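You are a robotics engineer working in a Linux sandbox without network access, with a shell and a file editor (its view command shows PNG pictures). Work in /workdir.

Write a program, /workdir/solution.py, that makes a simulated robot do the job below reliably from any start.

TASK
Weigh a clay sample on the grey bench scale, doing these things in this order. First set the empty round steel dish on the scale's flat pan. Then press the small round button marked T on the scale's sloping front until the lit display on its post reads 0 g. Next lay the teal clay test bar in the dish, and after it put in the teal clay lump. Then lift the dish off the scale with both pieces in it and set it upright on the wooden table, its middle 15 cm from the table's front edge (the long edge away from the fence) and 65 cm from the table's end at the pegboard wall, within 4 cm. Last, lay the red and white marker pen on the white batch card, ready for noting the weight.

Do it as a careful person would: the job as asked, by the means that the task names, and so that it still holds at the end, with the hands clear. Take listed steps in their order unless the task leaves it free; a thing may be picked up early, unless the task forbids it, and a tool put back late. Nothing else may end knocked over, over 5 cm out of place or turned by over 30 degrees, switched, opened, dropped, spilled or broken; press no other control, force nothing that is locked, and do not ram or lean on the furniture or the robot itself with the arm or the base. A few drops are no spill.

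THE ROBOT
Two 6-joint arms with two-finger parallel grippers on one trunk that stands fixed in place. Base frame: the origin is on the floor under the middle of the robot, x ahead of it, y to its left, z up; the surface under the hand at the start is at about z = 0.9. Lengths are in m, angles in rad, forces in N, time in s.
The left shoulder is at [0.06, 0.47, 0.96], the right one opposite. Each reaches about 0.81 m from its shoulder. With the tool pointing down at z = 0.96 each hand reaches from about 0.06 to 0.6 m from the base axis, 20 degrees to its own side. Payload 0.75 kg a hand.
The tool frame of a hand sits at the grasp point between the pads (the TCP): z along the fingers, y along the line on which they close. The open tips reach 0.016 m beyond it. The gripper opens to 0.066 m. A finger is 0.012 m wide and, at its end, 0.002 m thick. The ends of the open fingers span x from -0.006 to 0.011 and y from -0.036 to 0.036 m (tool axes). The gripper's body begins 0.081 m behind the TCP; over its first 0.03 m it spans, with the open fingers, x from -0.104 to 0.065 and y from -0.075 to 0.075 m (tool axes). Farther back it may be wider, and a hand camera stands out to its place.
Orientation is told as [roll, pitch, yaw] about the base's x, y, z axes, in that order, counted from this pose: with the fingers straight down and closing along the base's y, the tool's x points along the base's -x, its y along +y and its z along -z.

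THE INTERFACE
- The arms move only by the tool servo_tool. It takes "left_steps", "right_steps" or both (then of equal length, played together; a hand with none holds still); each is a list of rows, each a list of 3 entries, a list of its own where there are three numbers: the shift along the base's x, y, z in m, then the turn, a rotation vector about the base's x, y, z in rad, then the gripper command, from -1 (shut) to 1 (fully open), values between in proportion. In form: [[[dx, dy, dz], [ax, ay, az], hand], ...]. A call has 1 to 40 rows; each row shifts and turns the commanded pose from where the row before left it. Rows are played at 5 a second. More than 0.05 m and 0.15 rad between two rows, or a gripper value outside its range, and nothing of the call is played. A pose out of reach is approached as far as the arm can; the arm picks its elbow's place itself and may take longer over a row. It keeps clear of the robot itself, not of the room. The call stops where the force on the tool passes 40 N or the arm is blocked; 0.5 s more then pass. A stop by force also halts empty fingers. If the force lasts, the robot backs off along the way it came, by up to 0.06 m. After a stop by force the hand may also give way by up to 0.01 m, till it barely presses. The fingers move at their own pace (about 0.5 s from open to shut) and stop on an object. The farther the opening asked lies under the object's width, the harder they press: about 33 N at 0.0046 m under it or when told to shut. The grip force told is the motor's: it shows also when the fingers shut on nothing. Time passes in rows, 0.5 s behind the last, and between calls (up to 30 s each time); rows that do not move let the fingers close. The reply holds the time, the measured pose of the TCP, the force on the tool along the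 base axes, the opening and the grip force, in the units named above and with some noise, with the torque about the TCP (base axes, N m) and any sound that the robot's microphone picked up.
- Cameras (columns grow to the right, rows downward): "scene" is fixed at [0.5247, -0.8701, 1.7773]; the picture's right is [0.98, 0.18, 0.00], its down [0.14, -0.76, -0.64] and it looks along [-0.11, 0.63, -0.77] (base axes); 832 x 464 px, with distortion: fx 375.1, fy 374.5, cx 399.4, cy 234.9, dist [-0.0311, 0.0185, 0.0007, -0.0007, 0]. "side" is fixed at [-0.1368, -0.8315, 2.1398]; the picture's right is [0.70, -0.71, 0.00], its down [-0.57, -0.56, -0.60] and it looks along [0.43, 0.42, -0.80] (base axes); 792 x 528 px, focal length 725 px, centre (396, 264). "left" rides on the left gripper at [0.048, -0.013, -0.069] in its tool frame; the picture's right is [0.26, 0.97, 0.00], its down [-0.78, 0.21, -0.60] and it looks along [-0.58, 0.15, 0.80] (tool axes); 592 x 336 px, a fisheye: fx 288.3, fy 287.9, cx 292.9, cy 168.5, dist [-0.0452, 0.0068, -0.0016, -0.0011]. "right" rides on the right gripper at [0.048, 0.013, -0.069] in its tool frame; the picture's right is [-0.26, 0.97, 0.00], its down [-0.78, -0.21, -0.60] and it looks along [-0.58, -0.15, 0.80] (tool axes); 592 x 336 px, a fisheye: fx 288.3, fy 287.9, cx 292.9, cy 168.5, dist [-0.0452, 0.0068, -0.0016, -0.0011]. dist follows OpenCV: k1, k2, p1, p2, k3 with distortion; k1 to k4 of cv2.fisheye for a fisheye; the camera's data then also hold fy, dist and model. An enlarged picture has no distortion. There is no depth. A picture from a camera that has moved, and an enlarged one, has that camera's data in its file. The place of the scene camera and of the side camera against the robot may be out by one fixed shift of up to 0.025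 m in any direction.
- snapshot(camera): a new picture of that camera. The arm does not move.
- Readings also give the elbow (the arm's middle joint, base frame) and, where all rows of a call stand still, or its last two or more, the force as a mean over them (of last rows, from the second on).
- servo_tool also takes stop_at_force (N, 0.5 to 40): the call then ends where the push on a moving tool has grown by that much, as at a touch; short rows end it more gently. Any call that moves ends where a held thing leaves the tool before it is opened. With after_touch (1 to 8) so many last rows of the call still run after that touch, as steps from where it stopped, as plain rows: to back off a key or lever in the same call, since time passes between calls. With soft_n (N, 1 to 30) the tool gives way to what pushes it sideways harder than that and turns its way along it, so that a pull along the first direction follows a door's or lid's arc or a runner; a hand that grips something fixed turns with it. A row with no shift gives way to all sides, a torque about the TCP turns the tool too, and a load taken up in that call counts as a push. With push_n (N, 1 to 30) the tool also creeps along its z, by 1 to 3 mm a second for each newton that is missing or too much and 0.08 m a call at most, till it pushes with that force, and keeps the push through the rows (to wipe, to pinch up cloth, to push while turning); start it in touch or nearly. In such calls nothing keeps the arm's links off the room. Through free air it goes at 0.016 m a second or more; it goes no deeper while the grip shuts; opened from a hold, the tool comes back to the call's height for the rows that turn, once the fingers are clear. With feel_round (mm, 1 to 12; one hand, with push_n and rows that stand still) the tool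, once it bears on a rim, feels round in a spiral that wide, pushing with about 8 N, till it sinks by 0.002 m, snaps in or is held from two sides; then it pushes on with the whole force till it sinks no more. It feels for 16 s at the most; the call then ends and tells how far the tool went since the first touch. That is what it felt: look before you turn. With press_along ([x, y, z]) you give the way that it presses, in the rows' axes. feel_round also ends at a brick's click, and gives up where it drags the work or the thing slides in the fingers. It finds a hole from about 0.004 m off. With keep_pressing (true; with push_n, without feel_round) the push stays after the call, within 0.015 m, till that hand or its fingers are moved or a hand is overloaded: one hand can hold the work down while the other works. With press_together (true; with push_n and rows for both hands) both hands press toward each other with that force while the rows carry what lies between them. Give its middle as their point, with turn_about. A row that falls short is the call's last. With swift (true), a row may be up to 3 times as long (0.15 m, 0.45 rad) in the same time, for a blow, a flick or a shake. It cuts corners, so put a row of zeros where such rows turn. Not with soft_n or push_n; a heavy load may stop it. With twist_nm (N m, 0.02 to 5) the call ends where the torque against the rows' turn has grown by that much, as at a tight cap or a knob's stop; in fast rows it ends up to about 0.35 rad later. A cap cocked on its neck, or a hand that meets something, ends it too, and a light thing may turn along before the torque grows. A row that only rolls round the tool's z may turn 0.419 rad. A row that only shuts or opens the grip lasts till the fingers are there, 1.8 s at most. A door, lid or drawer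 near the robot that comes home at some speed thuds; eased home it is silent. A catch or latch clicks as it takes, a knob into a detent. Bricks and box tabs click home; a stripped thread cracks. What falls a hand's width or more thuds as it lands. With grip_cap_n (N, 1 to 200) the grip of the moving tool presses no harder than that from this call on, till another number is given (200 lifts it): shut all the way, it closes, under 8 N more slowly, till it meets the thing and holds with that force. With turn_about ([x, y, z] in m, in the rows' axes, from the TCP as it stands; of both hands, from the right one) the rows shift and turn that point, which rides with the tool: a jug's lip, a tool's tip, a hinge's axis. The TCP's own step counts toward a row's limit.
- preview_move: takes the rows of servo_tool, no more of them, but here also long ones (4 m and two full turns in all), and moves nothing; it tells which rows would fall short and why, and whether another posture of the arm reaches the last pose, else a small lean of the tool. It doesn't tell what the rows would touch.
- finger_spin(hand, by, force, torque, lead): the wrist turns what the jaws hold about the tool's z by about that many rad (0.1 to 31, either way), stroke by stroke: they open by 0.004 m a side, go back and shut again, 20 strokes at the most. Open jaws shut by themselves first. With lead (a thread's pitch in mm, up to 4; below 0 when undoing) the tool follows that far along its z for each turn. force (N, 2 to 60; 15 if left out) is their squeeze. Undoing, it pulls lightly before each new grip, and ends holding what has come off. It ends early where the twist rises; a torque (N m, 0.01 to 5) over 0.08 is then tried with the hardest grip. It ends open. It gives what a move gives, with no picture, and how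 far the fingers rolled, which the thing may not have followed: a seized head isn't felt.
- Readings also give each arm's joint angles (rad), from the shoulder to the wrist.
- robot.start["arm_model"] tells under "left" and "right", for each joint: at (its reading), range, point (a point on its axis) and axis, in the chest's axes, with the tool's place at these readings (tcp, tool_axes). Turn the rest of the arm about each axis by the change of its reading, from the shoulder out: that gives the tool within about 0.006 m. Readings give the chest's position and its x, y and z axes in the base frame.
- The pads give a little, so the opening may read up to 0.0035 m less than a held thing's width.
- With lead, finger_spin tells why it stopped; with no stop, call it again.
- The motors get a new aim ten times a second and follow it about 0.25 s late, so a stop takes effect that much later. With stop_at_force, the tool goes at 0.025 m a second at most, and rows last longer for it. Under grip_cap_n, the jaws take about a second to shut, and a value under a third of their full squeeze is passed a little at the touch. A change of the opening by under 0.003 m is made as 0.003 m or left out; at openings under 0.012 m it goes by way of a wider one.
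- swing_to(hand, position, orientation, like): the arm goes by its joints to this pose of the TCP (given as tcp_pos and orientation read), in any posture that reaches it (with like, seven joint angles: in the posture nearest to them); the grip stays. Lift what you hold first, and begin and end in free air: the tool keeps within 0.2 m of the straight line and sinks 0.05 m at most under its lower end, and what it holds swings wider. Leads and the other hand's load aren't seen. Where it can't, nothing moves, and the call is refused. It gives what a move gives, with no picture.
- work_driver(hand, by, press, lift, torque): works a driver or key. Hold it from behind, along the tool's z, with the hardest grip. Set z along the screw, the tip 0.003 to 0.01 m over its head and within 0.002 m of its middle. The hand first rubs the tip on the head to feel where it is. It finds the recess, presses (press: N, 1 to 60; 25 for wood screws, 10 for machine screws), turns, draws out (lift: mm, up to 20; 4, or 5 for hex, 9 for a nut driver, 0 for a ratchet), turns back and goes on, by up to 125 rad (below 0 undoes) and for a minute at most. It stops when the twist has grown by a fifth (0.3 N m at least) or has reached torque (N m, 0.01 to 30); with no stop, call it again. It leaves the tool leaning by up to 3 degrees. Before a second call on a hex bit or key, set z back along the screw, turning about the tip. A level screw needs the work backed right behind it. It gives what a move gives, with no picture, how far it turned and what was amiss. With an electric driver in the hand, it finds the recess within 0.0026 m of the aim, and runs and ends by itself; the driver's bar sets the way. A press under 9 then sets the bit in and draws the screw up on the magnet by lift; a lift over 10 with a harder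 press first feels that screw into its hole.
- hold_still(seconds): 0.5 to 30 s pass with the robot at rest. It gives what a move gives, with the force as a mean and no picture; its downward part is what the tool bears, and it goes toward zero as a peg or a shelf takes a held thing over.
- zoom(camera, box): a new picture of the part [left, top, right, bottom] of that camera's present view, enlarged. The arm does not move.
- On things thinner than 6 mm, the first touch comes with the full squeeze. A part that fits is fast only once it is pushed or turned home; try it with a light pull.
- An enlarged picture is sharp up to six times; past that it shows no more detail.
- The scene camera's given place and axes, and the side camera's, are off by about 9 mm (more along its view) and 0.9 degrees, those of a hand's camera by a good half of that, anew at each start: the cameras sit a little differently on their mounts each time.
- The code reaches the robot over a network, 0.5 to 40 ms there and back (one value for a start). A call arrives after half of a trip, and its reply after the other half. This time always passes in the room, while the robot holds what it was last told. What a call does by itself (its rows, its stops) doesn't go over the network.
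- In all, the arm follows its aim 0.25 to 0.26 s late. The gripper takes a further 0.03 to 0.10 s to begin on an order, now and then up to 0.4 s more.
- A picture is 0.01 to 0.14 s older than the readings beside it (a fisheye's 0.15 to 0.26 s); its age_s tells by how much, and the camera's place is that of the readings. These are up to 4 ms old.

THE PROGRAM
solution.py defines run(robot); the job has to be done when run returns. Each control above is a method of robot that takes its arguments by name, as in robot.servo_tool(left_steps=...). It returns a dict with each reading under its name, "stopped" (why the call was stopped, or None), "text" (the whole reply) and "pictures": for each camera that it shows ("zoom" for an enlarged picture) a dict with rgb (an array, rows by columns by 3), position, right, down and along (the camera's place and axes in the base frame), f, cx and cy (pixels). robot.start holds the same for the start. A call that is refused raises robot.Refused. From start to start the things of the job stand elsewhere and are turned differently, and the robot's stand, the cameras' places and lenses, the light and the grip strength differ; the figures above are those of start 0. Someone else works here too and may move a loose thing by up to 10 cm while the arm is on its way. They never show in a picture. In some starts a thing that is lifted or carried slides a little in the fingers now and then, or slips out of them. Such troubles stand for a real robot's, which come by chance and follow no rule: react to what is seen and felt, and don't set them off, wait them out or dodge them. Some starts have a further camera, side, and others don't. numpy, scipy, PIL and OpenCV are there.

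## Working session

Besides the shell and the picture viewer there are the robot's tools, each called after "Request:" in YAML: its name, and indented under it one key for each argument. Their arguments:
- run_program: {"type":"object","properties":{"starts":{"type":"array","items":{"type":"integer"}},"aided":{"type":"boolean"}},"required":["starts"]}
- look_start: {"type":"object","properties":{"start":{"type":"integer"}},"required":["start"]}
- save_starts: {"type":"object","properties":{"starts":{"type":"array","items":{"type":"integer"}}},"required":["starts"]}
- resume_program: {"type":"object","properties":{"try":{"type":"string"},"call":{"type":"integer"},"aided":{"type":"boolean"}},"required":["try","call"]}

Start 0 reads:
t: 0.0
left_tcp_pos: [0.3006, 0.4695, 1.1592]
left_orientation: [0.0, 0.006, 0.0]
left_force: [0.6, 0.3, 1.1]
left_ft_torque: [0.04, -0.02, 0.02]
left_width: 0.066
left_gripper_force: 0.0
left_joint angles: [0.002, -0.335, 0.0, 1.58, 0.0, 1.902, 0.002]
left_elbow: [0.0179, 0.4699, 1.263]
right_tcp_pos: [0.2966, -0.2954, 1.1625]
right_orientation: [-0.007, 0.007, 0.002]
right_force: [0.5, 0.8, 0.7]
right_ft_torque: [0.02, -0.05, -0.01]
right_width: 0.066
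right_gripper_force: 0.0
right_joint angles: [0.635, -0.155, 0.0, 1.398, 0.0, 1.909, 0.634]
right_elbow: [0.07, -0.463, 1.2659]
chest position: [-0.0002, 0.0001, 0.9599]
chest axes: [[1.0, -0.0002, 0.0], [0.0002, 1.0, 0.0], [0.0, 0.0, 1.0]]
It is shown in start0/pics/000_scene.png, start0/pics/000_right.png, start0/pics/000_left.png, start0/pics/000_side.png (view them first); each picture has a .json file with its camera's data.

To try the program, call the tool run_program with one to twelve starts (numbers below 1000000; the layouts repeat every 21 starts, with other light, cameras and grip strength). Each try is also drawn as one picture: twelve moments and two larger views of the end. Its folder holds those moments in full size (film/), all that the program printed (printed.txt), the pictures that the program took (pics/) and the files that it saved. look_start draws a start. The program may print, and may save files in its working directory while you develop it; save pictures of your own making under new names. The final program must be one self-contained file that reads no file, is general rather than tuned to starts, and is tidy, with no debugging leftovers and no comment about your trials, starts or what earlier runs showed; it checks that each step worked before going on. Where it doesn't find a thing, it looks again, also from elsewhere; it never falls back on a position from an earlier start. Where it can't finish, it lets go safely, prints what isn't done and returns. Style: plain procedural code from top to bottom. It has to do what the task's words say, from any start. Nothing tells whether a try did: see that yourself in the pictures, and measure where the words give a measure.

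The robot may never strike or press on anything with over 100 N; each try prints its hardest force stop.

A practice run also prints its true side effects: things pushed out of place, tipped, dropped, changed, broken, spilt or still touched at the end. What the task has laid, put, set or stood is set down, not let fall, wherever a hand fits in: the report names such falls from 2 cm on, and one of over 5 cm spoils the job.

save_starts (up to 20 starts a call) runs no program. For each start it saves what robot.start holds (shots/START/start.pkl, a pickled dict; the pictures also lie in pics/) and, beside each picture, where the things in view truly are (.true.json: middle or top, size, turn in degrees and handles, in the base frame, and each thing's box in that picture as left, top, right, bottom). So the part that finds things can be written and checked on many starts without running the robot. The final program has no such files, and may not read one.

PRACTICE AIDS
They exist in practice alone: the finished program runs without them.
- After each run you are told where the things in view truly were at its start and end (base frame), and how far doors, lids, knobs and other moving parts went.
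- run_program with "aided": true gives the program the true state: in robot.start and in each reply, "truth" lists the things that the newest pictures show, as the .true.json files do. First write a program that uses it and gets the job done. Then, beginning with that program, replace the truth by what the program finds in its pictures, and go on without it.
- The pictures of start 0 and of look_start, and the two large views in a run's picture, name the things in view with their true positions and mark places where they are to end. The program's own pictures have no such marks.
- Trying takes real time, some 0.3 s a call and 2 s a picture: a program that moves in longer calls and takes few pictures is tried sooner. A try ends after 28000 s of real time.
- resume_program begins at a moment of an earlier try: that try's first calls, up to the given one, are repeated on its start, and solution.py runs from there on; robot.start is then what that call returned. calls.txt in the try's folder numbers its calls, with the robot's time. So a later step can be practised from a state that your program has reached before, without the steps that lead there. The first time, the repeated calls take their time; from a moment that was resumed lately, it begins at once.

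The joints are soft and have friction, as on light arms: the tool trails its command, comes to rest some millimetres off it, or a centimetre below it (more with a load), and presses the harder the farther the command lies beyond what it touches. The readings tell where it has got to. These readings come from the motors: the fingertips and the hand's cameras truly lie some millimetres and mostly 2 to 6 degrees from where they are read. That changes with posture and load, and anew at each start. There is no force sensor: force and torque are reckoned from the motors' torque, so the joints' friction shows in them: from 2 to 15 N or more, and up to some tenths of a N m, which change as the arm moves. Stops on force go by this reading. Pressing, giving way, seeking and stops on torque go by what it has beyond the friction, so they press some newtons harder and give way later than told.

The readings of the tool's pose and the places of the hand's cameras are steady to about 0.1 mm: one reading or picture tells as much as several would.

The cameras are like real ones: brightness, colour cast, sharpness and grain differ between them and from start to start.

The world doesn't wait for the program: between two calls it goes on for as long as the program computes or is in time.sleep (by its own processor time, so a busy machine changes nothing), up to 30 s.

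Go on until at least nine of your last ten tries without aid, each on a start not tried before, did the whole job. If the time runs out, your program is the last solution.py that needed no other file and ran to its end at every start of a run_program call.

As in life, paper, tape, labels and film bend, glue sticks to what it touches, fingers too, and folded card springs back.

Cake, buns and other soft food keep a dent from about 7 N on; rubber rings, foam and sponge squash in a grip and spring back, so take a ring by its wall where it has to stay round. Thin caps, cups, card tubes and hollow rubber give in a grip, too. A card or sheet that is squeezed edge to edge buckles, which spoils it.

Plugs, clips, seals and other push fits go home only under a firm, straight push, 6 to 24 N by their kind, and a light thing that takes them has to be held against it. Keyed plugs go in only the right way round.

```bash
cd /workdir; ls -laR . | head -50; nproc; free -g; python3 -V; pip list 2>/dev/null | head -50
```

```text
.:
total 16
drwxr-xr-x  4 agent agent 4096 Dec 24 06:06 .
drwxr-xr-x 22 root  root  4096 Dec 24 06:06 ..
drwxr-xr-x  2 agent agent 4096 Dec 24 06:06 pics
drwxr-xr-x  3 agent agent 4096 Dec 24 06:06 start0

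./pics:
total 8
drwxr-xr-x 2 agent agent 4096 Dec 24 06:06 .
drwxr-xr-x 4 agent agent 4096 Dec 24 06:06 ..

./start0:
total 12
drwxr-xr-x 3 agent agent 4096 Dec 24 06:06 .
drwxr-xr-x 4 agent agent 4096 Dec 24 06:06 ..
drwxr-xr-x 2 agent agent 4096 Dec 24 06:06 pics

./start0/pics:
total 1824
drwxr-xr-x 2 agent agent   4096 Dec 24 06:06 .
drwxr-xr-x 3 agent agent   4096 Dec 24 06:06 ..
-rw-r--r-- 1 agent agent    273 Jan  1  1970 000_left.json
-rw-r--r-- 1 agent agent 301654 Jan  1  1970 000_left.png
-rw-r--r-- 1 agent agent    279 Jan  1  1970 000_right.json
-rw-r--r-- 1 agent agent 314963 Jan  1  1970 000_right.png
-rw-r--r-- 1 agent agent    277 Jan  1  1970 000_scene.json
-rw-r--r-- 1 agent agent 542888 Jan  1  1970 000_scene.png
-rw-r--r-- 1 agent agent    199 Jan  1  1970 000_side.json
-rw-r--r-- 1 agent agent 676771 Jan  1  1970 000_side.png
2
               total        used        free      shared  buff/cache   available
Mem:               3           0           3           0           0           3
Swap:              0           0           0
Python 3.13.15
```

View /workdir/start0/pics/000_scene.png

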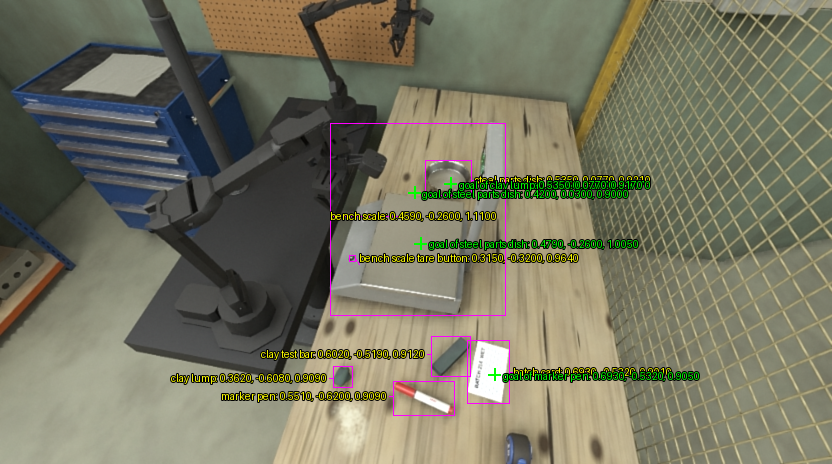

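View /workdir/start0/pics/000_side.png

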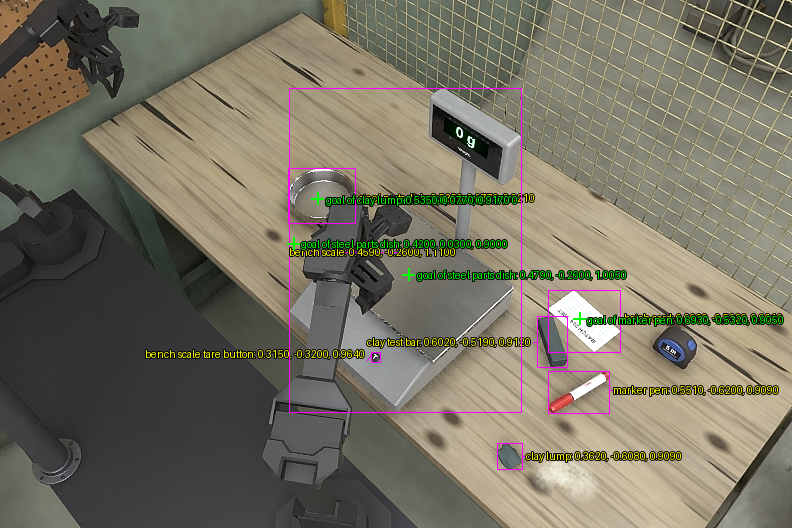

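View /workdir/start0/pics/000_right.png

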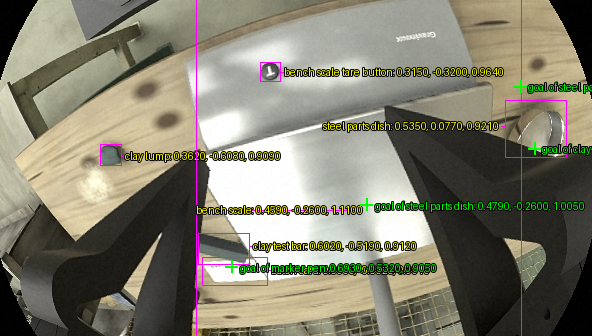

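View /workdir/start0/pics/000_left.png

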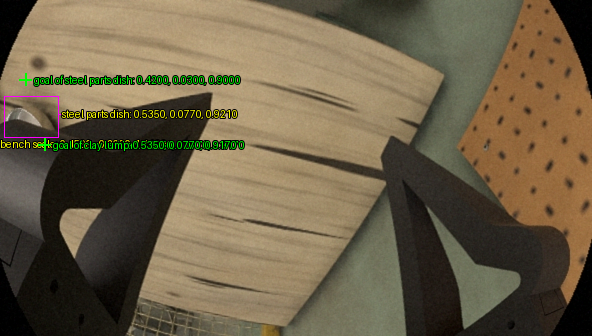

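Request:
save_starts:
  starts: [0,1,2,3,4,5,6,7,8,9,10,11,12,13,14,15,16,17,18,19]

```text
shots/0: start.pkl, pics/000_scene.true.json, pics/000_right.true.json, pics/000_left.true.json, pics/000_side.true.json
shots/1: start.pkl, pics/000_scene.true.json, pics/000_right.true.json, pics/000_left.true.json, pics/000_side.true.json
shots/2: start.pkl, pics/000_scene.true.json, pics/000_right.true.json, pics/000_left.true.json, pics/000_side.true.json
shots/3: start.pkl, pics/000_scene.true.json, pics/000_right.true.json, pics/000_left.true.json, pics/000_side.true.json
shots/4: start.pkl, pics/000_scene.true.json, pics/000_right.true.json, pics/000_left.true.json, pics/000_side.true.json
shots/5: start.pkl, pics/000_scene.true.json, pics/000_right.true.json, pics/000_left.true.json, pics/000_side.true.json
shots/6: start.pkl, pics/000_scene.true.json, pics/000_right.true.json, pics/000_left.true.json, pics/000_side.true.json
shots/7: start.pkl, pics/000_scene.true.json, pics/000_right.true.json, pics/000_left.true.json, pics/000_side.true.json
shots/8: start.pkl, pics/000_scene.true.json, pics/000_right.true.json, pics/000_left.true.json, pics/000_side.true.json
shots/9: start.pkl, pics/000_scene.true.json, pics/000_right.true.json, pics/000_left.true.json, pics/000_side.true.json
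shots/10: start.pkl, pics/000_scene.true.json, pics/000_right.true.json, pics/000_left.true.json, pics/000_side.true.json
shots/11: start.pkl, pics/000_scene.true.json, pics/000_right.true.json, pics/000_left.true.json, pics/000_side.true.json
shots/12: start.pkl, pics/000_scene.true.json, pics/000_right.true.json, pics/000_left.true.json, pics/000_side.true.json
shots/13: start.pkl, pics/000_scene.true.json, pics/000_right.true.json, pics/000_left.true.json, pics/000_side.true.json
shots/14: start.pkl, pics/000_scene.true.json, pics/000_right.true.json, pics/000_left.true.json, pics/000_side.true.json
shots/15: start.pkl, pics/000_scene.true.json, pics/000_right.true.json, pics/000_left.true.json, pics/000_side.true.json
shots/16: start.pkl, pics/000_scene.true.json, pics/000_right.true.json, pics/000_left.true.json, pics/000_side.true.json
shots/17: start.pkl, pics/000_scene.true.json, pics/000_right.true.json, pics/000_left.true.json, pics/000_side.true.json
shots/18: start.pkl, pics/000_scene.true.json, pics/000_right.true.json, pics/000_left.true.json, pics/000_side.true.json
shots/19: start.pkl, pics/000_scene.true.json, pics/000_right.true.json, pics/000_left.true.json, pics/000_side.true.json
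```

```bash
cd /workdir; cat start0/pics/*.json; ls -R shots | head -40; python3 -c "
import numpy, scipy, cv2, PIL; print(numpy.__version__, scipy.__version__, cv2.__version__, PIL.__version__)"; python3 -c "import matplotlib; print(matplotlib.__version__)"; python3 -c "import sklearn"; python3 -c "import torch"; which gcc g++
```

```text
{"position": [0.2542, 0.457, 1.2291], "right": [-0.256, 0.9666, 0.0016], "down": [0.7793, 0.2054, 0.5921], "along": [0.572, 0.1529, -0.8059], "f": 288.3, "cx": 292.9, "cy": 168.5, "fy": 287.9, "dist": [-0.0452, 0.0068, -0.0016, -0.0011], "model": "fisheye", "age_s": 0.208}{"position": [0.2499, -0.2811, 1.2316], "right": [0.2551, 0.9669, -0.0091], "down": [0.7806, -0.2004, 0.5921], "along": [0.5706, -0.1582, -0.8059], "f": 288.3, "cx": 292.9, "cy": 168.5, "fy": 287.9, "dist": [-0.0452, 0.0068, -0.0016, -0.0011], "model": "fisheye", "age_s": 0.213}{"position": [0.5247, -0.8701, 1.7773], "right": [0.9844, 0.1759, 0.0], "down": [0.1357, -0.7595, -0.6362], "along": [-0.1119, 0.6263, -0.7715], "f": 375.1, "cx": 399.4, "cy": 234.9, "fy": 374.5, "dist": [-0.0311, 0.0185, 0.0007, -0.0007, 0], "model": "radial", "age_s": 0.084}{"position": [-0.1368, -0.8315, 2.1398], "right": [0.6999, -0.7143, 0.0], "down": [-0.5691, -0.5576, -0.6043], "along": [0.4317, 0.423, -0.7967], "f": 725.3, "cx": 396.0, "cy": 264.0, "age_s": 0.096}shots:
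0
1
10
11
12
13
14
15
16
17
18
19
2
3
4
5
6
7
8
9

shots/0:
pics
start.pkl

shots/0/pics:
000_left.json
000_left.png
000_left.true.json
000_right.json
000_right.png
000_right.true.json
000_scene.json
000_scene.png
000_scene.true.json
000_side.json
000_side.png
000_side.true.json

2.3.5 1.16.1 4.12.0 12.3.0Traceback (most recent call last):
  File "<string>", line 1, in <module>
    import matplotlib; print(matplotlib.__version__)
    ^^^^^^^^^^^^^^^^^
ModuleNotFoundError: No module named 'matplotlib'
Traceback (most recent call last):
  File "<string>", line 1, in <module>
    import sklearn
ModuleNotFoundError: No module named 'sklearn'
Traceback (most recent call last):
  File "<string>", line 1, in <module>
    import torch
ModuleNotFoundError: No module named 'torch'
which: no gcc in (/usr/local/sbin:/usr/local/bin:/usr/sbin:/usr/bin:/sbin:/bin)
which: no g++ in (/usr/local/sbin:/usr/local/bin:/usr/sbin:/usr/bin:/sbin:/bin)
```

```bash
cd /workdir; cat shots/0/pics/000_scene.true.json; echo; cat shots/0/pics/000_side.true.json; echo; python3 -c "
import pickle
s=pickle.load(open('shots/0/start.pkl','rb'))
for k,v in s.items():
    if k=='pictures':
        for c,p in v.items(): print(c,{a:(b if a!='rgb' else b.shape) for a,b in p.items()})
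    else: print(k,':',v)
"
```

```text
{"time_s": 0.0, "things": [{"name": "steel parts dish", "centre": [0.535, 0.077, 0.921], "size": [0.15, 0.146, 0.042], "yaw": -141.0, "tilt": 0, "foot_top_z": [0.9, 0.942], "box": [425, 160, 471, 195]}, {"name": "bench scale pan", "top": [0.479, -0.26, 1.005], "size": [0.296, 0.22], "yaw": -90.0}, {"name": "bench scale tare button", "centre": [0.315, -0.32, 0.964], "handles": [[0.315, -0.32, 0.966]], "moves": "slides", "axis": [0.51, 0.0, -0.86], "now": -0.0, "shut_open": [0.0, 0.002], "box": [349, 255, 355, 261]}, {"name": "clay test bar", "centre": [0.602, -0.519, 0.912], "size": [0.1, 0.03, 0.025], "yaw": 53.0, "tilt": 0, "foot_top_z": [0.9, 0.925], "box": [431, 336, 470, 376]}, {"name": "clay lump", "centre": [0.362, -0.608, 0.909], "size": [0.045, 0.038, 0.028], "yaw": -121.0, "tilt": 22, "foot_top_z": [0.886, 0.932], "box": [333, 366, 352, 387]}, {"name": "marker pen", "centre": [0.551, -0.62, 0.909], "size": [0.135, 0.02, 0.018], "yaw": 166.0, "tilt": 0, "foot_top_z": [0.9, 0.918], "box": [393, 381, 454, 415]}, {"name": "batch card", "centre": [0.693, -0.532, 0.901], "size": [0.127, 0.076, 0.002], "yaw": 83.0, "tilt": 0, "foot_top_z": [0.9, 0.902], "box": [467, 340, 509, 403]}, {"name": "bench scale", "centre": [0.459, -0.26, 1.11], "size": [0.32, 0.36, 0.42], "yaw": -90.0, "tilt": 0, "foot_top_z": [0.9, 1.32], "box": [330, 123, 505, 315]}]}
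{"time_s": 0.0, "things": [{"name": "steel parts dish", "centre": [0.535, 0.077, 0.921], "size": [0.15, 0.146, 0.042], "yaw": -141.0, "tilt": 0, "foot_top_z": [0.9, 0.942], "box": [288, 168, 355, 223]}, {"name": "bench scale pan", "top": [0.479, -0.26, 1.005], "size": [0.296, 0.22], "yaw": -90.0}, {"name": "bench scale tare button", "centre": [0.315, -0.32, 0.964], "handles": [[0.315, -0.32, 0.966]], "moves": "slides", "axis": [0.51, 0.0, -0.86], "now": -0.0, "shut_open": [0.0, 0.002], "box": [371, 352, 380, 362]}, {"name": "clay test bar", "centre": [0.602, -0.519, 0.912], "size": [0.1, 0.03, 0.025], "yaw": 53.0, "tilt": 0, "foot_top_z": [0.9, 0.925], "box": [537, 316, 567, 367]}, {"name": "clay lump", "centre": [0.362, -0.608, 0.909], "size": [0.045, 0.038, 0.028], "yaw": -121.0, "tilt": 22, "foot_top_z": [0.886, 0.932], "box": [497, 443, 522, 469]}, {"name": "marker pen", "centre": [0.551, -0.62, 0.909], "size": [0.135, 0.02, 0.018], "yaw": 166.0, "tilt": 0, "foot_top_z": [0.9, 0.918], "box": [548, 371, 609, 413]}, {"name": "batch card", "centre": [0.693, -0.532, 0.901], "size": [0.127, 0.076, 0.002], "yaw": 83.0, "tilt": 0, "foot_top_z": [0.9, 0.902], "box": [548, 290, 620, 352]}, {"name": "bench scale", "centre": [0.459, -0.26, 1.11], "size": [0.32, 0.36, 0.42], "yaw": -90.0, "tilt": 0, "foot_top_z": [0.9, 1.32], "box": [289, 88, 521, 412]}]}
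stopped : None
text : t: 0.0
left_tcp_pos: [0.3006, 0.4695, 1.1592]
left_orientation: [0.0, 0.006, 0.0]
left_force: [0.6, 0.3, 1.1]
left_ft_torque: [0.04, -0.02, 0.02]
left_width: 0.066
left_gripper_force: 0.0
left_joint angles: [0.002, -0.335, 0.0, 1.58, 0.0, 1.902, 0.002]
left_elbow: [0.0179, 0.4699, 1.263]
right_tcp_pos: [0.2966, -0.2954, 1.1625]
right_orientation: [-0.007, 0.007, 0.002]
right_force: [0.5, 0.8, 0.7]
right_ft_torque: [0.02, -0.05, -0.01]
right_width: 0.066
right_gripper_force: 0.0
right_joint angles: [0.635, -0.155, 0.0, 1.398, 0.0, 1.909, 0.634]
right_elbow: [0.07, -0.463, 1.2659]
chest position: [-0.0002, 0.0001, 0.9599]
chest axes: [[1.0, -0.0002, 0.0], [0.0002, 1.0, 0.0], [0.0, 0.0, 1.0]]
t : 0.0
left_tcp_pos : [0.3006, 0.4695, 1.1592]
left_orientation : [0.0, 0.006, 0.0]
left_force : [0.6, 0.3, 1.1]
left_ft_torque : [0.04, -0.02, 0.02]
left_width : 0.066
left_gripper_force : 0.0
left_joint angles : [0.002, -0.335, 0.0, 1.58, 0.0, 1.902, 0.002]
left_elbow : [0.0179, 0.4699, 1.263]
right_tcp_pos : [0.2966, -0.2954, 1.1625]
right_orientation : [-0.007, 0.007, 0.002]
right_force : [0.5, 0.8, 0.7]
right_ft_torque : [0.02, -0.05, -0.01]
right_width : 0.066
right_gripper_force : 0.0
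right_joint angles : [0.635, -0.155, 0.0, 1.398, 0.0, 1.909, 0.634]
right_elbow : [0.07, -0.463, 1.2659]
chest position : [-0.0002, 0.0001, 0.9599]
chest axes : [[1.0, -0.0002, 0.0], [0.0002, 1.0, 0.0], [0.0, 0.0, 1.0]]
scene {'position': array([ 0.5247, -0.8701,  1.7773]), 'right': array([0.9844, 0.1759, 0.    ]), 'down': array([ 0.1357, -0.7595, -0.6362]), 'along': array([-0.1119,  0.6263, -0.7715]), 'f': 375.1, 'cx': 399.4, 'cy': 234.9, 'fy': 374.5, 'dist': array([-0.0311,  0.0185,  0.0007, -0.0007,  0.    ]), 'model': 'radial', 'age_s': 0.084, 'rgb': (464, 832, 3)}
right {'position': array([ 0.2499, -0.2811,  1.2316]), 'right': array([ 0.2551,  0.9669, -0.0091]), 'down': array([ 0.7806, -0.2004,  0.5921]), 'along': array([ 0.5706, -0.1582, -0.8059]), 'f': 288.3, 'cx': 292.9, 'cy': 168.5, 'fy': 287.9, 'dist': array([-0.0452,  0.0068, -0.0016, -0.0011]), 'model': 'fisheye', 'age_s': 0.213, 'rgb': (336, 592, 3)}
left {'position': array([0.2542, 0.457 , 1.2291]), 'right': array([-0.256 ,  0.9666,  0.0016]), 'down': array([0.7793, 0.2054, 0.5921]), 'along': array([ 0.572 ,  0.1529, -0.8059]), 'f': 288.3, 'cx': 292.9, 'cy': 168.5, 'fy': 287.9, 'dist': array([-0.0452,  0.0068, -0.0016, -0.0011]), 'model': 'fisheye', 'age_s': 0.208, 'rgb': (336, 592, 3)}
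side {'position': array([-0.1368, -0.8315,  2.1398]), 'right': array([ 0.6999, -0.7143,  0.    ]), 'down': array([-0.5691, -0.5576, -0.6043]), 'along': array([ 0.4317,  0.423 , -0.7967]), 'f': 725.3, 'cx': 396.0, 'cy': 264.0, 'age_s': 0.096, 'rgb': (528, 792, 3)}
arm_model : {'left': {'at': [0.00209, -0.33545, 0.0, 1.5804, -0.00017, 1.90311, 0.00209], 'range': [[-3.05433, 3.05433], [-1.81514, 1.22173], [0.0, 0.0], [0.03491, 3.10669], [-3.05433, 3.05433], [-1.8326, 2.19911], [-3.05433, 3.05433]], 'point': [[0.06, 0.47, -0.0481], [0.06, 0.47, 0.0], [0.06, 0.47, 0.0], [0.0175, 0.4701, 0.3029], [0.2069, 0.4697, 0.3669], [0.3017, 0.4695, 0.399], [0.301, 0.4695, 0.2942]], 'axis': [[0.0, 0.0, -1.0], [0.0021, 1.0, 0.0], [0.0, 0.0, 0.0], [0.0021, 1.0, 0.0], [-0.9473, 0.002, -0.3202], [0.002, 1.0, 0.0002], [0.0064, -0.0002, 1.0]], 'slides': [False, False, False, False, False, False, False], 'tcp': [0.3005, 0.4695, 0.1992], 'tool_axes': [[-1.0, -0.0008, 0.0056], [-0.0008, 1.0, 0.0002], [-0.0056, 0.0002, -1.0]]}, 'right': {'at': [0.63582, -0.15533, 0.0, 1.39836, -0.0007, 1.90956, 0.63303], 'range': [[-3.05433, 3.05433], [-1.81514, 1.22173], [0.0, 0.0], [0.03491, 3.10669], [-3.05433, 3.05433], [-1.8326, 2.19911], [-3.05433, 3.05433]], 'point': [[0.06, -0.47, -0.048], [0.06, -0.47, 0.0], [0.06, -0.47, 0.0], [0.07, -0.4626, 0.3056], [0.2223, -0.3502, 0.37], [0.2985, -0.294, 0.4022], [0.2976, -0.2947, 0.2975]], 'axis': [[0.0, 0.0, 1.0], [-0.5939, 0.8045, 0.0], [0.0, 0.0, 0.0], [-0.5939, 0.8045, 0.0], [0.7617, 0.5623, 0.322], [-0.5937, 0.8047, -0.0006], [-0.0084, -0.007, -0.9999]], 'slides': [False, False, False, False, False, False, False], 'tcp': [0.2969, -0.2954, 0.2025], 'tool_axes': [[-1.0, -0.0018, 0.0076], [-0.0018, 1.0, -0.007], [-0.0076, -0.007, -0.9999]]}}
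```

Request:
save_starts:
  starts: [20,21,22,23,24,25,26,27,28,29,30,31,32,33,34,35,36,37,38,39]

```text
shots/20: start.pkl, pics/000_scene.true.json, pics/000_right.true.json, pics/000_left.true.json, pics/000_side.true.json
shots/21: start.pkl, pics/000_scene.true.json, pics/000_right.true.json, pics/000_left.true.json, pics/000_side.true.json
shots/22: start.pkl, pics/000_scene.true.json, pics/000_right.true.json, pics/000_left.true.json, pics/000_side.true.json
shots/23: start.pkl, pics/000_scene.true.json, pics/000_right.true.json, pics/000_left.true.json, pics/000_side.true.json
shots/24: start.pkl, pics/000_scene.true.json, pics/000_right.true.json, pics/000_left.true.json, pics/000_side.true.json
shots/25: start.pkl, pics/000_scene.true.json, pics/000_right.true.json, pics/000_left.true.json, pics/000_side.true.json
shots/26: start.pkl, pics/000_scene.true.json, pics/000_right.true.json, pics/000_left.true.json, pics/000_side.true.json
shots/27: start.pkl, pics/000_scene.true.json, pics/000_right.true.json, pics/000_left.true.json, pics/000_side.true.json
shots/28: start.pkl, pics/000_scene.true.json, pics/000_right.true.json, pics/000_left.true.json, pics/000_side.true.json
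shots/29: start.pkl, pics/000_scene.true.json, pics/000_right.true.json, pics/000_left.true.json, pics/000_side.true.json
shots/30: start.pkl, pics/000_scene.true.json, pics/000_right.true.json, pics/000_left.true.json, pics/000_side.true.json
shots/31: start.pkl, pics/000_scene.true.json, pics/000_right.true.json, pics/000_left.true.json, pics/000_side.true.json
shots/32: start.pkl, pics/000_scene.true.json, pics/000_right.true.json, pics/000_left.true.json, pics/000_side.true.json
shots/33: start.pkl, pics/000_scene.true.json, pics/000_right.true.json, pics/000_left.true.json, pics/000_side.true.json
shots/34: start.pkl, pics/000_scene.true.json, pics/000_right.true.json, pics/000_left.true.json, pics/000_side.true.json
shots/35: start.pkl, pics/000_scene.true.json, pics/000_right.true.json, pics/000_left.true.json, pics/000_side.true.json
shots/36: start.pkl, pics/000_scene.true.json, pics/000_right.true.json, pics/000_left.true.json, pics/000_side.true.json
shots/37: start.pkl, pics/000_scene.true.json, pics/000_right.true.json, pics/000_left.true.json, pics/000_side.true.json
shots/38: start.pkl, pics/000_scene.true.json, pics/000_right.true.json, pics/000_left.true.json, pics/000_side.true.json
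shots/39: start.pkl, pics/000_scene.true.json, pics/000_right.true.json, pics/000_left.true.json, pics/000_side.true.json
```

```bash
cd /workdir; mkdir -p dev view; cat > dev/common.py <<'E'
import pickle, json, glob, numpy as np, cv2, os
def load(n):
    s=pickle.load(open(f'/workdir/shots/{n}/start.pkl','rb'))
    T={}
    for f in glob.glob(f'/workdir/shots/{n}/pics/*.true.json'):
        for t in json.load(open(f))['things']:
            T[t['name']]=t
    return s,T
def sheet(ims,cols,path,scale=1.0):
    h=max(i.shape[0] for i in ims); w=max(i.shape[1] for i in ims)
    rows=(len(ims)+cols-1)//cols
    S=np.zeros((rows*h,cols*w,3),np.uint8)
    for k,i in enumerate(ims):
        if i.ndim==2: i=np.dstack([i]*3)
        S[(k//cols)*h:(k//cols)*h+i.shape[0],(k%cols)*w:(k%cols)*w+i.shape[1]]=i
    if scale!=1: S=cv2.resize(S,None,fx=scale,fy=scale,interpolation=cv2.INTER_AREA)
    cv2.imwrite(path,S[:,:,::-1])
E
cat > dev/t1.py <<'E'
from common import *
for n in range(40):
    s,T=load(n)
    def c(k):
        t=T.get(k)
        if t is None: return 'NONE'
        p=t.get('centre',t.get('top'))
        return '%.3f %.3f %.3f y%4d'%(*p,t.get('yaw',0))
    print(n,'side' if 'side' in s['pictures'] else '    ','| pan',c('bench scale pan'),'| T',c('bench scale tare button')[:19],'| dish',c('steel parts dish'),'| bar',c('clay test bar'),'| lump',c('clay lump'),'| pen',c('marker pen'),'| card',c('batch card'))
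for n in range(40):
    s,T=load(n)
    print(n,s['left_tcp_pos'],s['right_tcp_pos'],s['chest position'],s['pictures']['scene']['position'],s['pictures']['scene']['along'],s['pictures']['scene']['rgb'].shape,s['pictures']['scene']['f'],s['pictures']['right']['rgb'].shape,s['pictures']['right']['f'],s['pictures']['right'].get('model'), set(T)-{'steel parts dish','bench scale pan','bench scale tare button','clay test bar','clay lump','marker pen','batch card','bench scale'})
E
cd dev; python3 t1.py
```

```text
0 side | pan 0.479 -0.260 1.005 y -90 | T 0.315 -0.320 0.964  | dish 0.535 0.077 0.921 y-141 | bar 0.602 -0.519 0.912 y  53 | lump 0.362 -0.608 0.909 y-121 | pen 0.551 -0.620 0.909 y 166 | card 0.693 -0.532 0.901 y  83
1 side | pan 0.542 -0.110 1.005 y -90 | T 0.378 -0.170 0.964  | dish 0.633 0.264 0.921 y   0 | bar 0.537 -0.373 0.912 y  30 | lump 0.375 -0.330 0.909 y-136 | pen 0.450 -0.507 0.909 y  99 | card 0.789 -0.434 0.901 y  18
2 side | pan 0.510 -0.218 1.005 y -90 | T 0.346 -0.278 0.964  | dish 0.551 0.144 0.921 y-172 | bar 0.574 -0.450 0.912 y 168 | lump 0.370 -0.484 0.909 y-175 | pen 0.410 -0.570 0.909 y-178 | card 0.726 -0.532 0.901 y  44
3 side | pan 0.510 -0.114 1.005 y -90 | T 0.346 -0.174 0.964  | dish 0.656 0.272 0.921 y-168 | bar 0.548 -0.368 0.912 y -95 | lump 0.470 -0.329 0.909 y -86 | pen 0.416 -0.495 0.909 y 144 | card 0.740 -0.409 0.901 y 147
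4 side | pan 0.671 -0.060 1.005 y -90 | T 0.507 -0.120 0.964  | dish 0.734 0.309 0.921 y 155 | bar 0.668 -0.298 0.912 y 164 | lump 0.525 -0.340 0.909 y  64 | pen 0.590 -0.515 0.909 y  19 | card 0.806 -0.381 0.901 y  27
5 side | pan 0.591 -0.160 1.005 y -90 | T 0.427 -0.220 0.964  | dish 0.656 0.178 0.921 y 170 | bar 0.642 -0.423 0.912 y-165 | lump 0.471 -0.379 0.909 y 170 | pen 0.644 -0.518 0.909 y-150 | card 0.796 -0.438 0.901 y -90
6 side | pan 0.560 -0.071 1.005 y -90 | T 0.396 -0.131 0.964  | dish 0.596 0.263 0.921 y -21 | bar 0.545 -0.352 0.912 y -11 | lump 0.396 -0.327 0.909 y  83 | pen 0.492 -0.486 0.909 y -30 | card 0.780 -0.333 0.901 y  86
7 side | pan 0.614 -0.010 1.005 y -90 | T 0.450 -0.070 0.964  | dish 0.744 0.254 0.921 y -81 | bar 0.585 -0.237 0.912 y-107 | lump 0.487 -0.372 0.909 y 180 | pen 0.587 -0.465 0.909 y   1 | card 0.771 -0.359 0.901 y 140
8 side | pan 0.510 -0.066 1.005 y -90 | T 0.346 -0.126 0.964  | dish 0.546 0.269 0.921 y-113 | bar 0.520 -0.296 0.912 y -90 | lump 0.458 -0.293 0.909 y -26 | pen 0.559 -0.429 0.909 y -87 | card 0.676 -0.337 0.901 y  73
9 side | pan 0.510 -0.067 1.005 y -90 | T 0.346 -0.127 0.964  | dish 0.621 0.269 0.921 y -90 | bar 0.490 -0.288 0.912 y 131 | lump 0.382 -0.298 0.909 y -40 | pen 0.489 -0.516 0.909 y  34 | card 0.643 -0.477 0.901 y-175
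10 side | pan 0.568 -0.010 1.005 y -90 | T 0.404 -0.070 0.964  | dish 0.719 0.363 0.921 y 167 | bar 0.565 -0.288 0.912 y -14 | lump 0.460 -0.226 0.909 y  57 | pen 0.556 -0.416 0.909 y -69 | card 0.711 -0.318 0.901 y 104
11 side | pan 0.560 -0.124 1.005 y -90 | T 0.396 -0.184 0.964  | dish 0.640 0.155 0.921 y  30 | bar 0.561 -0.367 0.912 y 158 | lump 0.333 -0.329 0.909 y  32 | pen 0.690 -0.429 0.909 y-101 | card 0.819 -0.416 0.901 y 122
12 side | pan 0.510 0.028 1.005 y -90 | T 0.346 -0.032 0.964  | dish 0.547 0.346 0.921 y -88 | bar 0.392 -0.215 0.912 y  52 | lump 0.413 -0.328 0.909 y-159 | pen 0.549 -0.365 0.909 y-159 | card 0.778 -0.209 0.901 y 113
13 side | pan 0.555 -0.010 1.005 y -90 | T 0.391 -0.070 0.964  | dish 0.676 0.277 0.921 y 148 | bar 0.564 -0.270 0.912 y  36 | lump 0.438 -0.274 0.909 y  16 | pen 0.597 -0.440 0.909 y -26 | card 0.772 -0.267 0.901 y  68
14 side | pan 0.646 -0.110 1.005 y -90 | T 0.482 -0.170 0.964  | dish 0.665 0.230 0.921 y 179 | bar 0.626 -0.345 0.912 y 103 | lump 0.517 -0.460 0.909 y  41 | pen 0.630 -0.524 0.909 y -85 | card 0.721 -0.463 0.901 y 109
15 side | pan 0.449 0.040 1.005 y -90 | T 0.285 -0.020 0.964  | dish 0.469 0.446 0.921 y  38 | bar 0.464 -0.236 0.912 y -15 | lump 0.316 -0.195 0.909 y 100 | pen 0.395 -0.381 0.909 y -49 | card 0.653 -0.226 0.901 y  21
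16 side | pan 0.610 -0.041 1.005 y -90 | T 0.446 -0.101 0.964  | dish 0.761 0.229 0.921 y  98 | bar 0.641 -0.386 0.912 y-163 | lump 0.428 -0.275 0.909 y  13 | pen 0.528 -0.473 0.909 y -77 | card 0.795 -0.373 0.901 y-174
17 side | pan 0.621 -0.060 1.005 y -90 | T 0.457 -0.120 0.964  | dish 0.755 0.325 0.921 y-173 | bar 0.581 -0.398 0.912 y -79 | lump 0.543 -0.275 0.909 y-104 | pen 0.700 -0.500 0.909 y-110 | card 0.805 -0.320 0.901 y 128
18 side | pan 0.584 -0.010 1.005 y -90 | T 0.420 -0.070 0.964  | dish 0.729 0.332 0.921 y-103 | bar 0.576 -0.234 0.912 y-124 | lump 0.481 -0.243 0.909 y -54 | pen 0.473 -0.388 0.909 y-116 | card 0.756 -0.345 0.901 y -86
19 side | pan 0.560 -0.149 1.005 y -90 | T 0.396 -0.209 0.964  | dish 0.591 0.177 0.921 y 178 | bar 0.515 -0.380 0.912 y  48 | lump 0.339 -0.397 0.909 y 135 | pen 0.439 -0.529 0.909 y 129 | card 0.709 -0.526 0.901 y 132
20 side | pan 0.560 -0.275 1.005 y -90 | T 0.396 -0.335 0.964  | dish 0.682 0.055 0.921 y -85 | bar 0.557 -0.575 0.912 y  76 | lump 0.427 -0.569 0.909 y   4 | pen 0.484 -0.692 0.909 y 154 | card 0.680 -0.651 0.901 y-138
21 side | pan 0.479 -0.260 1.005 y -90 | T 0.315 -0.320 0.964  | dish 0.535 0.077 0.921 y-141 | bar 0.602 -0.519 0.912 y  53 | lump 0.363 -0.608 0.909 y-121 | pen 0.551 -0.620 0.909 y 166 | card 0.693 -0.532 0.901 y  83
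22 side | pan 0.542 -0.110 1.005 y -90 | T 0.378 -0.170 0.964  | dish 0.633 0.264 0.921 y   0 | bar 0.537 -0.373 0.912 y  31 | lump 0.375 -0.330 0.909 y-136 | pen 0.450 -0.507 0.909 y  99 | card 0.789 -0.434 0.901 y  18
23 side | pan 0.510 -0.218 1.005 y -90 | T 0.346 -0.278 0.964  | dish 0.551 0.144 0.921 y-172 | bar 0.574 -0.450 0.912 y 168 | lump 0.370 -0.484 0.909 y-175 | pen 0.410 -0.570 0.909 y-178 | card 0.726 -0.532 0.901 y  44
24 side | pan 0.510 -0.114 1.005 y -90 | T 0.346 -0.174 0.964  | dish 0.656 0.272 0.921 y-168 | bar 0.548 -0.368 0.912 y -95 | lump 0.470 -0.329 0.909 y -86 | pen 0.416 -0.495 0.909 y 144 | card 0.740 -0.409 0.901 y 147
25 side | pan 0.671 -0.060 1.005 y -90 | T 0.507 -0.120 0.964  | dish 0.734 0.309 0.921 y 155 | bar 0.668 -0.298 0.912 y 164 | lump 0.525 -0.340 0.909 y  64 | pen 0.590 -0.515 0.909 y  19 | card 0.806 -0.381 0.901 y  27
26 side | pan 0.591 -0.160 1.005 y -90 | T 0.427 -0.220 0.964  | dish 0.656 0.178 0.921 y 170 | bar 0.642 -0.423 0.912 y-165 | lump 0.471 -0.379 0.909 y 170 | pen 0.644 -0.518 0.909 y-149 | card 0.796 -0.438 0.901 y -90
27 side | pan 0.560 -0.071 1.005 y -90 | T 0.396 -0.131 0.964  | dish 0.596 0.263 0.921 y -21 | bar 0.545 -0.352 0.912 y -11 | lump 0.396 -0.327 0.909 y  83 | pen 0.492 -0.486 0.909 y -30 | card 0.780 -0.333 0.901 y  86
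28 side | pan 0.614 -0.010 1.005 y -90 | T 0.450 -0.070 0.964  | dish 0.744 0.254 0.921 y -81 | bar 0.585 -0.237 0.912 y-107 | lump 0.487 -0.372 0.909 y 180 | pen 0.587 -0.465 0.909 y   1 | card 0.771 -0.359 0.901 y 140
29 side | pan 0.510 -0.066 1.005 y -90 | T 0.346 -0.126 0.964  | dish 0.546 0.269 0.921 y-113 | bar 0.520 -0.296 0.912 y -90 | lump 0.458 -0.294 0.909 y -26 | pen 0.559 -0.429 0.909 y -87 | card 0.676 -0.337 0.901 y  73
30 side | pan 0.510 -0.067 1.005 y -90 | T 0.346 -0.127 0.964  | dish 0.621 0.269 0.921 y -90 | bar 0.490 -0.288 0.912 y 131 | lump 0.382 -0.298 0.909 y -40 | pen 0.489 -0.516 0.909 y  34 | card 0.643 -0.477 0.901 y-175
31 side | pan 0.568 -0.010 1.005 y -90 | T 0.404 -0.070 0.964  | dish 0.719 0.363 0.921 y 167 | bar 0.565 -0.288 0.912 y -14 | lump 0.460 -0.226 0.909 y  57 | pen 0.556 -0.416 0.909 y -68 | card 0.711 -0.318 0.901 y 105
32 side | pan 0.560 -0.124 1.005 y -90 | T 0.396 -0.184 0.964  | dish 0.640 0.155 0.921 y  30 | bar 0.561 -0.367 0.912 y 158 | lump 0.334 -0.329 0.909 y  32 | pen 0.690 -0.429 0.909 y-101 | card 0.819 -0.416 0.901 y 122
33 side | pan 0.510 0.028 1.005 y -90 | T 0.346 -0.032 0.964  | dish 0.547 0.346 0.921 y -88 | bar 0.392 -0.215 0.912 y  52 | lump 0.413 -0.328 0.909 y-159 | pen 0.549 -0.365 0.909 y-159 | card 0.778 -0.209 0.901 y 113
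34 side | pan 0.555 -0.010 1.005 y -90 | T 0.391 -0.070 0.964  | dish 0.676 0.277 0.921 y 148 | bar 0.564 -0.270 0.912 y  36 | lump 0.438 -0.275 0.909 y  16 | pen 0.597 -0.440 0.909 y -26 | card 0.772 -0.267 0.901 y  68
35 side | pan 0.646 -0.110 1.005 y -90 | T 0.482 -0.170 0.964  | dish 0.665 0.230 0.921 y 179 | bar 0.626 -0.345 0.912 y 103 | lump 0.517 -0.460 0.909 y  41 | pen 0.630 -0.524 0.909 y -85 | card 0.721 -0.463 0.901 y 109
36 side | pan 0.449 0.040 1.005 y -90 | T 0.285 -0.020 0.964  | dish 0.469 0.446 0.921 y  38 | bar 0.464 -0.236 0.912 y -15 | lump 0.316 -0.195 0.909 y 100 | pen 0.395 -0.381 0.909 y -49 | card 0.653 -0.226 0.901 y  21
37 side | pan 0.610 -0.041 1.005 y -90 | T 0.446 -0.101 0.964  | dish 0.761 0.229 0.921 y  98 | bar 0.641 -0.386 0.912 y-163 | lump 0.428 -0.275 0.909 y  13 | pen 0.528 -0.473 0.909 y -77 | card 0.795 -0.373 0.901 y-174
38 side | pan 0.621 -0.060 1.005 y -90 | T 0.457 -0.120 0.964  | dish 0.755 0.325 0.921 y-173 | bar 0.581 -0.398 0.912 y -79 | lump 0.543 -0.275 0.909 y-104 | pen 0.700 -0.500 0.909 y-110 | card 0.805 -0.320 0.901 y 128
39 side | pan 0.584 -0.010 1.005 y -90 | T 0.420 -0.070 0.964  | dish 0.729 0.332 0.921 y-103 | bar 0.576 -0.234 0.912 y-124 | lump 0.481 -0.243 0.909 y -54 | pen 0.473 -0.388 0.909 y-116 | card 0.756 -0.345 0.901 y -86
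0 [0.3006, 0.4695, 1.1592] [0.2966, -0.2954, 1.1625] [-0.0002, 0.0001, 0.9599] [ 0.5247 -0.8701  1.7773] [-0.1119  0.6263 -0.7715] (464, 832, 3) 375.1 (336, 592, 3) 288.3 fisheye set()
1 [0.3003, 0.4702, 1.159] [0.2559, -0.1376, 1.1618] [0.0, 0.0002, 0.9601] [ 0.6895 -0.6922  1.8517] [-0.1707  0.5315 -0.8297] (464, 832, 3) 388.6 (336, 592, 3) 288.3 fisheye {'side table'}
2 [0.3006, 0.47, 1.1855] [0.2758, -0.3151, 1.1885] [-0.0, 0.0002, 0.9599] [ 0.507  -0.7485  1.9222] [-0.0739  0.5322 -0.8434] (464, 832, 3) 364.1 (336, 592, 3) 288.3 fisheye {'side table'}
3 [0.3004, 0.4699, 1.1587] [0.2556, -0.1374, 1.1617] [0.0, 0.0001, 0.9598] [ 0.4678 -0.7403  1.8169] [-0.0253  0.6024 -0.7978] (464, 832, 3) 405.8 (336, 592, 3) 288.3 fisheye set()
4 [0.2733, 0.6354, 1.1571] [0.2667, -0.1138, 1.1616] [-0.0001, -0.0001, 0.9599] [ 0.4148 -0.5911  1.9371] [ 0.1536  0.4916 -0.8572] (464, 832, 3) 407.6 (336, 592, 3) 288.3 fisheye {'side table'}
5 [0.3002, 0.4704, 1.1585] [0.302, -0.1861, 1.1622] [0.0001, -0.0, 0.96] [ 0.9729 -0.4665  1.8705] [-0.3828  0.3498 -0.8551] (464, 832, 3) 367.8 (336, 592, 3) 288.3 fisheye set()
6 [0.2772, 0.6288, 1.1519] [0.2527, -0.1416, 1.1616] [-0.0001, 0.0001, 0.9601] [ 0.3418 -0.9688  2.0066] [ 0.1094  0.6662 -0.7378] (464, 832, 3) 534.7 (336, 592, 3) 288.3 fisheye {'side table'}
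7 [0.2714, 0.6372, 1.1553] [0.2987, -0.1899, 1.1626] [-0.0, 0.0002, 0.96] [ 0.3545 -1.0177  1.9388] [ 0.1398  0.717  -0.6829] (464, 832, 3) 595.5 (336, 592, 3) 288.3 fisheye set()
8 [0.3003, 0.4704, 1.1589] [0.3095, -0.1736, 1.1624] [0.0, 0.0001, 0.9601] [ 0.7176 -1.1232  1.7051] [-0.166   0.8134 -0.5575] (464, 832, 3) 614.8 (336, 592, 3) 288.3 fisheye set()
9 [0.3001, 0.4699, 1.1585] [0.3089, -0.1745, 1.1615] [-0.0001, -0.0, 0.9601] [ 0.8061 -0.6084  1.8207] [-0.2924  0.482  -0.8259] (464, 832, 3) 368.8 (336, 592, 3) 288.3 fisheye set()
10 [0.2557, 0.6543, 1.1546] [0.2663, -0.1151, 1.1612] [0.0001, 0.0001, 0.96] [0.0421 0.5757 1.8866] [ 0.4483 -0.495  -0.7444] (464, 832, 3) 617.4 (336, 592, 3) 288.3 fisheye {'side table'}
11 [0.3004, 0.4697, 1.1605] [0.288, -0.2071, 1.1626] [-0.0, 0.0001, 0.9601] [ 0.4303 -0.8305  1.7387] [ 0.0956  0.7004 -0.7074] (464, 832, 3) 491.3 (336, 592, 3) 288.3 fisheye set()
12 [0.2678, 0.1126, 1.1615] [0.2741, -0.0942, 1.1614] [-0.0, 0.0, 0.9599] [ 0.6547 -1.3167  2.0951] [-0.1235  0.7644 -0.6328] (464, 832, 3) 617.4 (336, 592, 3) 288.3 fisheye set()
13 [0.2643, 0.6453, 1.1538] [0.2602, -0.1285, 1.1621] [0.0001, -0.0, 0.9599] [ 0.4539 -0.7556  1.6833] [ 0.1575  0.697  -0.6996] (464, 832, 3) 435.5 (336, 592, 3) 288.3 fisheye set()
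14 [0.3002, 0.4705, 1.1578] [0.284, -0.2124, 1.1618] [-0.0003, 0.0002, 0.9601] [ 0.7321 -0.896   1.573 ] [-0.2225  0.7372 -0.638 ] (464, 832, 3) 411.8 (336, 592, 3) 288.3 fisheye set()
15 [0.2947, 0.198, 1.1618] [0.278, -0.0848, 1.1606] [0.0, 0.0, 0.9599] [ 0.5102 -0.7437  1.5628] [-0.1526  0.7635 -0.6276] (464, 832, 3) 398.6 (336, 592, 3) 288.3 fisheye set()
16 [0.3005, 0.4705, 1.1576] [0.2546, -0.1392, 1.1619] [-0.0001, 0.0, 0.9601] [ 0.8278 -0.7758  1.6288] [-0.2717  0.6847 -0.6763] (464, 832, 3) 428.1 (336, 592, 3) 288.3 fisheye set()
17 [0.2707, 0.6378, 1.1567] [0.263, -0.1231, 1.1619] [0.0001, -0.0002, 0.96] [ 1.0752 -0.8629  2.0419] [-0.3375  0.5744 -0.7458] (464, 832, 3) 486.2 (336, 592, 3) 288.3 fisheye set()
18 [0.2582, 0.6522, 1.1551] [0.2749, -0.0933, 1.1609] [0.0001, 0.0001, 0.9599] [ 0.386  -0.6324  1.8217] [ 0.1164  0.5929 -0.7968] (464, 832, 3) 406.6 (336, 592, 3) 288.3 fisheye {'side table'}
19 [0.3006, 0.4701, 1.1597] [0.2909, -0.2031, 1.1629] [-0.0001, 0.0001, 0.9602] [ 0.6891 -0.8758  2.2204] [-0.1705  0.4703 -0.8659] (464, 832, 3) 505.0 (336, 592, 3) 288.3 fisheye {'side table'}
20 [0.3007, 0.4702, 1.1914] [0.2948, -0.2973, 1.1963] [-0.0001, -0.0001, 0.96] [ 0.6542 -0.8444  1.8981] [-0.1181  0.506  -0.8544] (464, 832, 3) 379.3 (336, 592, 3) 288.3 fisheye {'side table'}
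21 [0.3002, 0.4694, 1.1596] [0.2814, -0.3102, 1.1629] [0.0001, -0.0001, 0.96] [ 0.6649 -0.8294  1.7844] [-0.2271  0.5633 -0.7944] (464, 832, 3) 391.7 (336, 592, 3) 288.3 fisheye {'side table'}
22 [0.3001, 0.4702, 1.1593] [0.2545, -0.1395, 1.1617] [-0.0001, -0.0, 0.9599] [ 0.9724 -1.5208  1.942 ] [-0.2598  0.7979 -0.544 ] (464, 832, 3) 617.4 (336, 592, 3) 288.3 fisheye set()
23 [0.3004, 0.4701, 1.1594] [0.3047, -0.2873, 1.1625] [-0.0, -0.0001, 0.9599] [ 0.759  -0.694   1.9094] [-0.2728  0.4194 -0.8659] (464, 832, 3) 365.4 (336, 592, 3) 288.3 fisheye set()
24 [0.3004, 0.47, 1.1589] [0.2949, -0.1971, 1.1616] [-0.0001, 0.0001, 0.9601] [ 0.7722 -0.5362  1.9075] [-0.2481  0.3906 -0.8865] (464, 832, 3) 377.6 (336, 592, 3) 288.3 fisheye {'side table'}
25 [0.3001, 0.4702, 1.1591] [0.3026, -0.1842, 1.1623] [-0.0, -0.0001, 0.96] [ 0.4897 -0.8566  1.6343] [ 0.0902  0.7482 -0.6573] (464, 832, 3) 414.2 (336, 592, 3) 288.3 fisheye set()
26 [0.3005, 0.4705, 1.1876] [0.312, -0.2795, 1.1913] [0.0001, -0.0001, 0.9601] [ 0.6878 -0.8512  1.663 ] [-0.1832  0.6788 -0.7111] (464, 832, 3) 413.0 (336, 592, 3) 288.3 fisheye set()
27 [0.277, 0.6286, 1.1517] [0.2633, -0.1214, 1.1615] [-0.0001, 0.0, 0.9601] [ 0.3075 -0.6019  1.866 ] [ 0.1917  0.5212 -0.8316] (464, 832, 3) 409.5 (336, 592, 3) 288.3 fisheye {'side table'}
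28 [0.2715, 0.6374, 1.1561] [0.2971, -0.1927, 1.1624] [0.0, -0.0001, 0.9599] [ 0.5155 -0.8104  1.6416] [ 0.1489  0.7344 -0.6621] (464, 832, 3) 444.0 (336, 592, 3) 288.3 fisheye set()
29 [0.2719, 0.636, 1.1567] [0.2639, -0.1195, 1.1622] [-0.0, 0.0, 0.9599] [ 0.6521 -0.7058  1.7154] [-0.2002  0.6198 -0.7588] (464, 832, 3) 401.3 (336, 592, 3) 288.3 fisheye {'side table'}
30 [0.2832, 0.6211, 1.1526] [0.2579, -0.1326, 1.1616] [0.0001, -0.0, 0.96] [ 0.1825 -1.1932  1.7836] [ 0.1965  0.7983 -0.5693] (464, 832, 3) 617.4 (336, 592, 3) 288.3 fisheye set()
31 [0.2559, 0.6543, 1.1537] [0.2745, -0.0938, 1.1608] [0.0002, -0.0, 0.9601] [ 0.3268 -0.754   1.6583] [ 0.1481  0.7231 -0.6747] (464, 832, 3) 412.6 (336, 592, 3) 288.3 fisheye set()
32 [0.2902, 0.6096, 1.1541] [0.3058, -0.179, 1.1621] [0.0001, -0.0001, 0.9599] [ 0.4203 -0.9026  1.6233] [ 0.2227  0.7659 -0.6031] (464, 832, 3) 538.4 (336, 592, 3) 288.3 fisheye set()
33 [0.2712, 0.1051, 1.1613] [0.3003, -0.4704, 1.1584] [0.0, 0.0, 0.96] [ 0.6191 -0.5899  1.7813] [-0.1941  0.5626 -0.8036] (464, 832, 3) 409.9 (336, 592, 3) 288.3 fisheye set()
34 [0.3002, 0.47, 1.1587] [0.2591, -0.1311, 1.1621] [0.0003, 0.0001, 0.9599] [ 0.6154 -0.6514  1.7686] [-0.0951  0.5805 -0.8087] (464, 832, 3) 395.8 (336, 592, 3) 288.3 fisheye {'side table'}
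35 [0.3002, 0.4705, 1.1578] [0.3087, -0.1744, 1.161] [0.0001, -0.0001, 0.9598] [ 0.5564 -0.8819  1.6453] [ 0.0723  0.7277 -0.6821] (464, 832, 3) 406.9 (336, 592, 3) 288.3 fisheye {'side table'}
36 [0.2542, 0.1414, 1.1618] [0.3006, -0.4698, 1.1583] [0.0001, -0.0001, 0.9599] [ 0.6667 -0.4463  1.8381] [-0.2989  0.4448 -0.8443] (464, 832, 3) 377.7 (336, 592, 3) 288.3 fisheye {'side table'}
37 [0.2763, 0.6303, 1.1536] [0.3077, -0.1751, 1.1619] [-0.0001, -0.0002, 0.96] [ 0.6156 -0.6145  1.8997] [-0.1044  0.4718 -0.8755] (464, 832, 3) 419.4 (336, 592, 3) 288.3 fisheye {'side table'}
38 [0.2706, 0.6378, 1.1566] [0.266, -0.1167, 1.1614] [0.0001, -0.0001, 0.96] [ 0.477  -0.7722  1.7884] [ 0.1857  0.6333 -0.7513] (464, 832, 3) 413.4 (336, 592, 3) 288.3 fisheye set()
39 [0.2579, 0.6522, 1.1547] [0.2647, -0.1189, 1.1616] [0.0001, 0.0001, 0.9601] [ 0.559  -0.7975  1.6108] [-0.072   0.762  -0.6435] (464, 832, 3) 436.3 (336, 592, 3) 288.3 fisheye set()
```

```bash
cd /workdir/dev; cat > t2.py <<'E'
from common import *
for cam in ['scene','side']:
  for b in range(4):
    ims=[]
    for n in range(b*6,b*6+6):
        s,T=load(n)
        im=s['pictures'][cam]['rgb'].copy()
        cv2.putText(im,str(n),(5,25),0,0.9,(255,255,0),2)
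        ims.append(im)
    sheet(ims,2,f'/workdir/view/{cam}_{b}.png')
E
python3 t2.py; python3 -c "
from common import *
for n in (1,2,4): 
    s,T=load(n); print(T['side table'])"
```

```text
{'name': 'side table', 'top': [0.585, 0.03, 0.9], 'size': [1.59, 0.7], 'yaw': -90.0, 'box': [-8, -65, 518, 287]}
{'name': 'side table', 'top': [0.585, 0.03, 0.9], 'size': [1.59, 0.7], 'yaw': -90.0, 'box': [-10, -84, 504, 284]}
{'name': 'side table', 'top': [0.635, 0.08, 0.9], 'size': [1.59, 0.7], 'yaw': -90.0, 'box': [-10, -78, 472, 293]}
```

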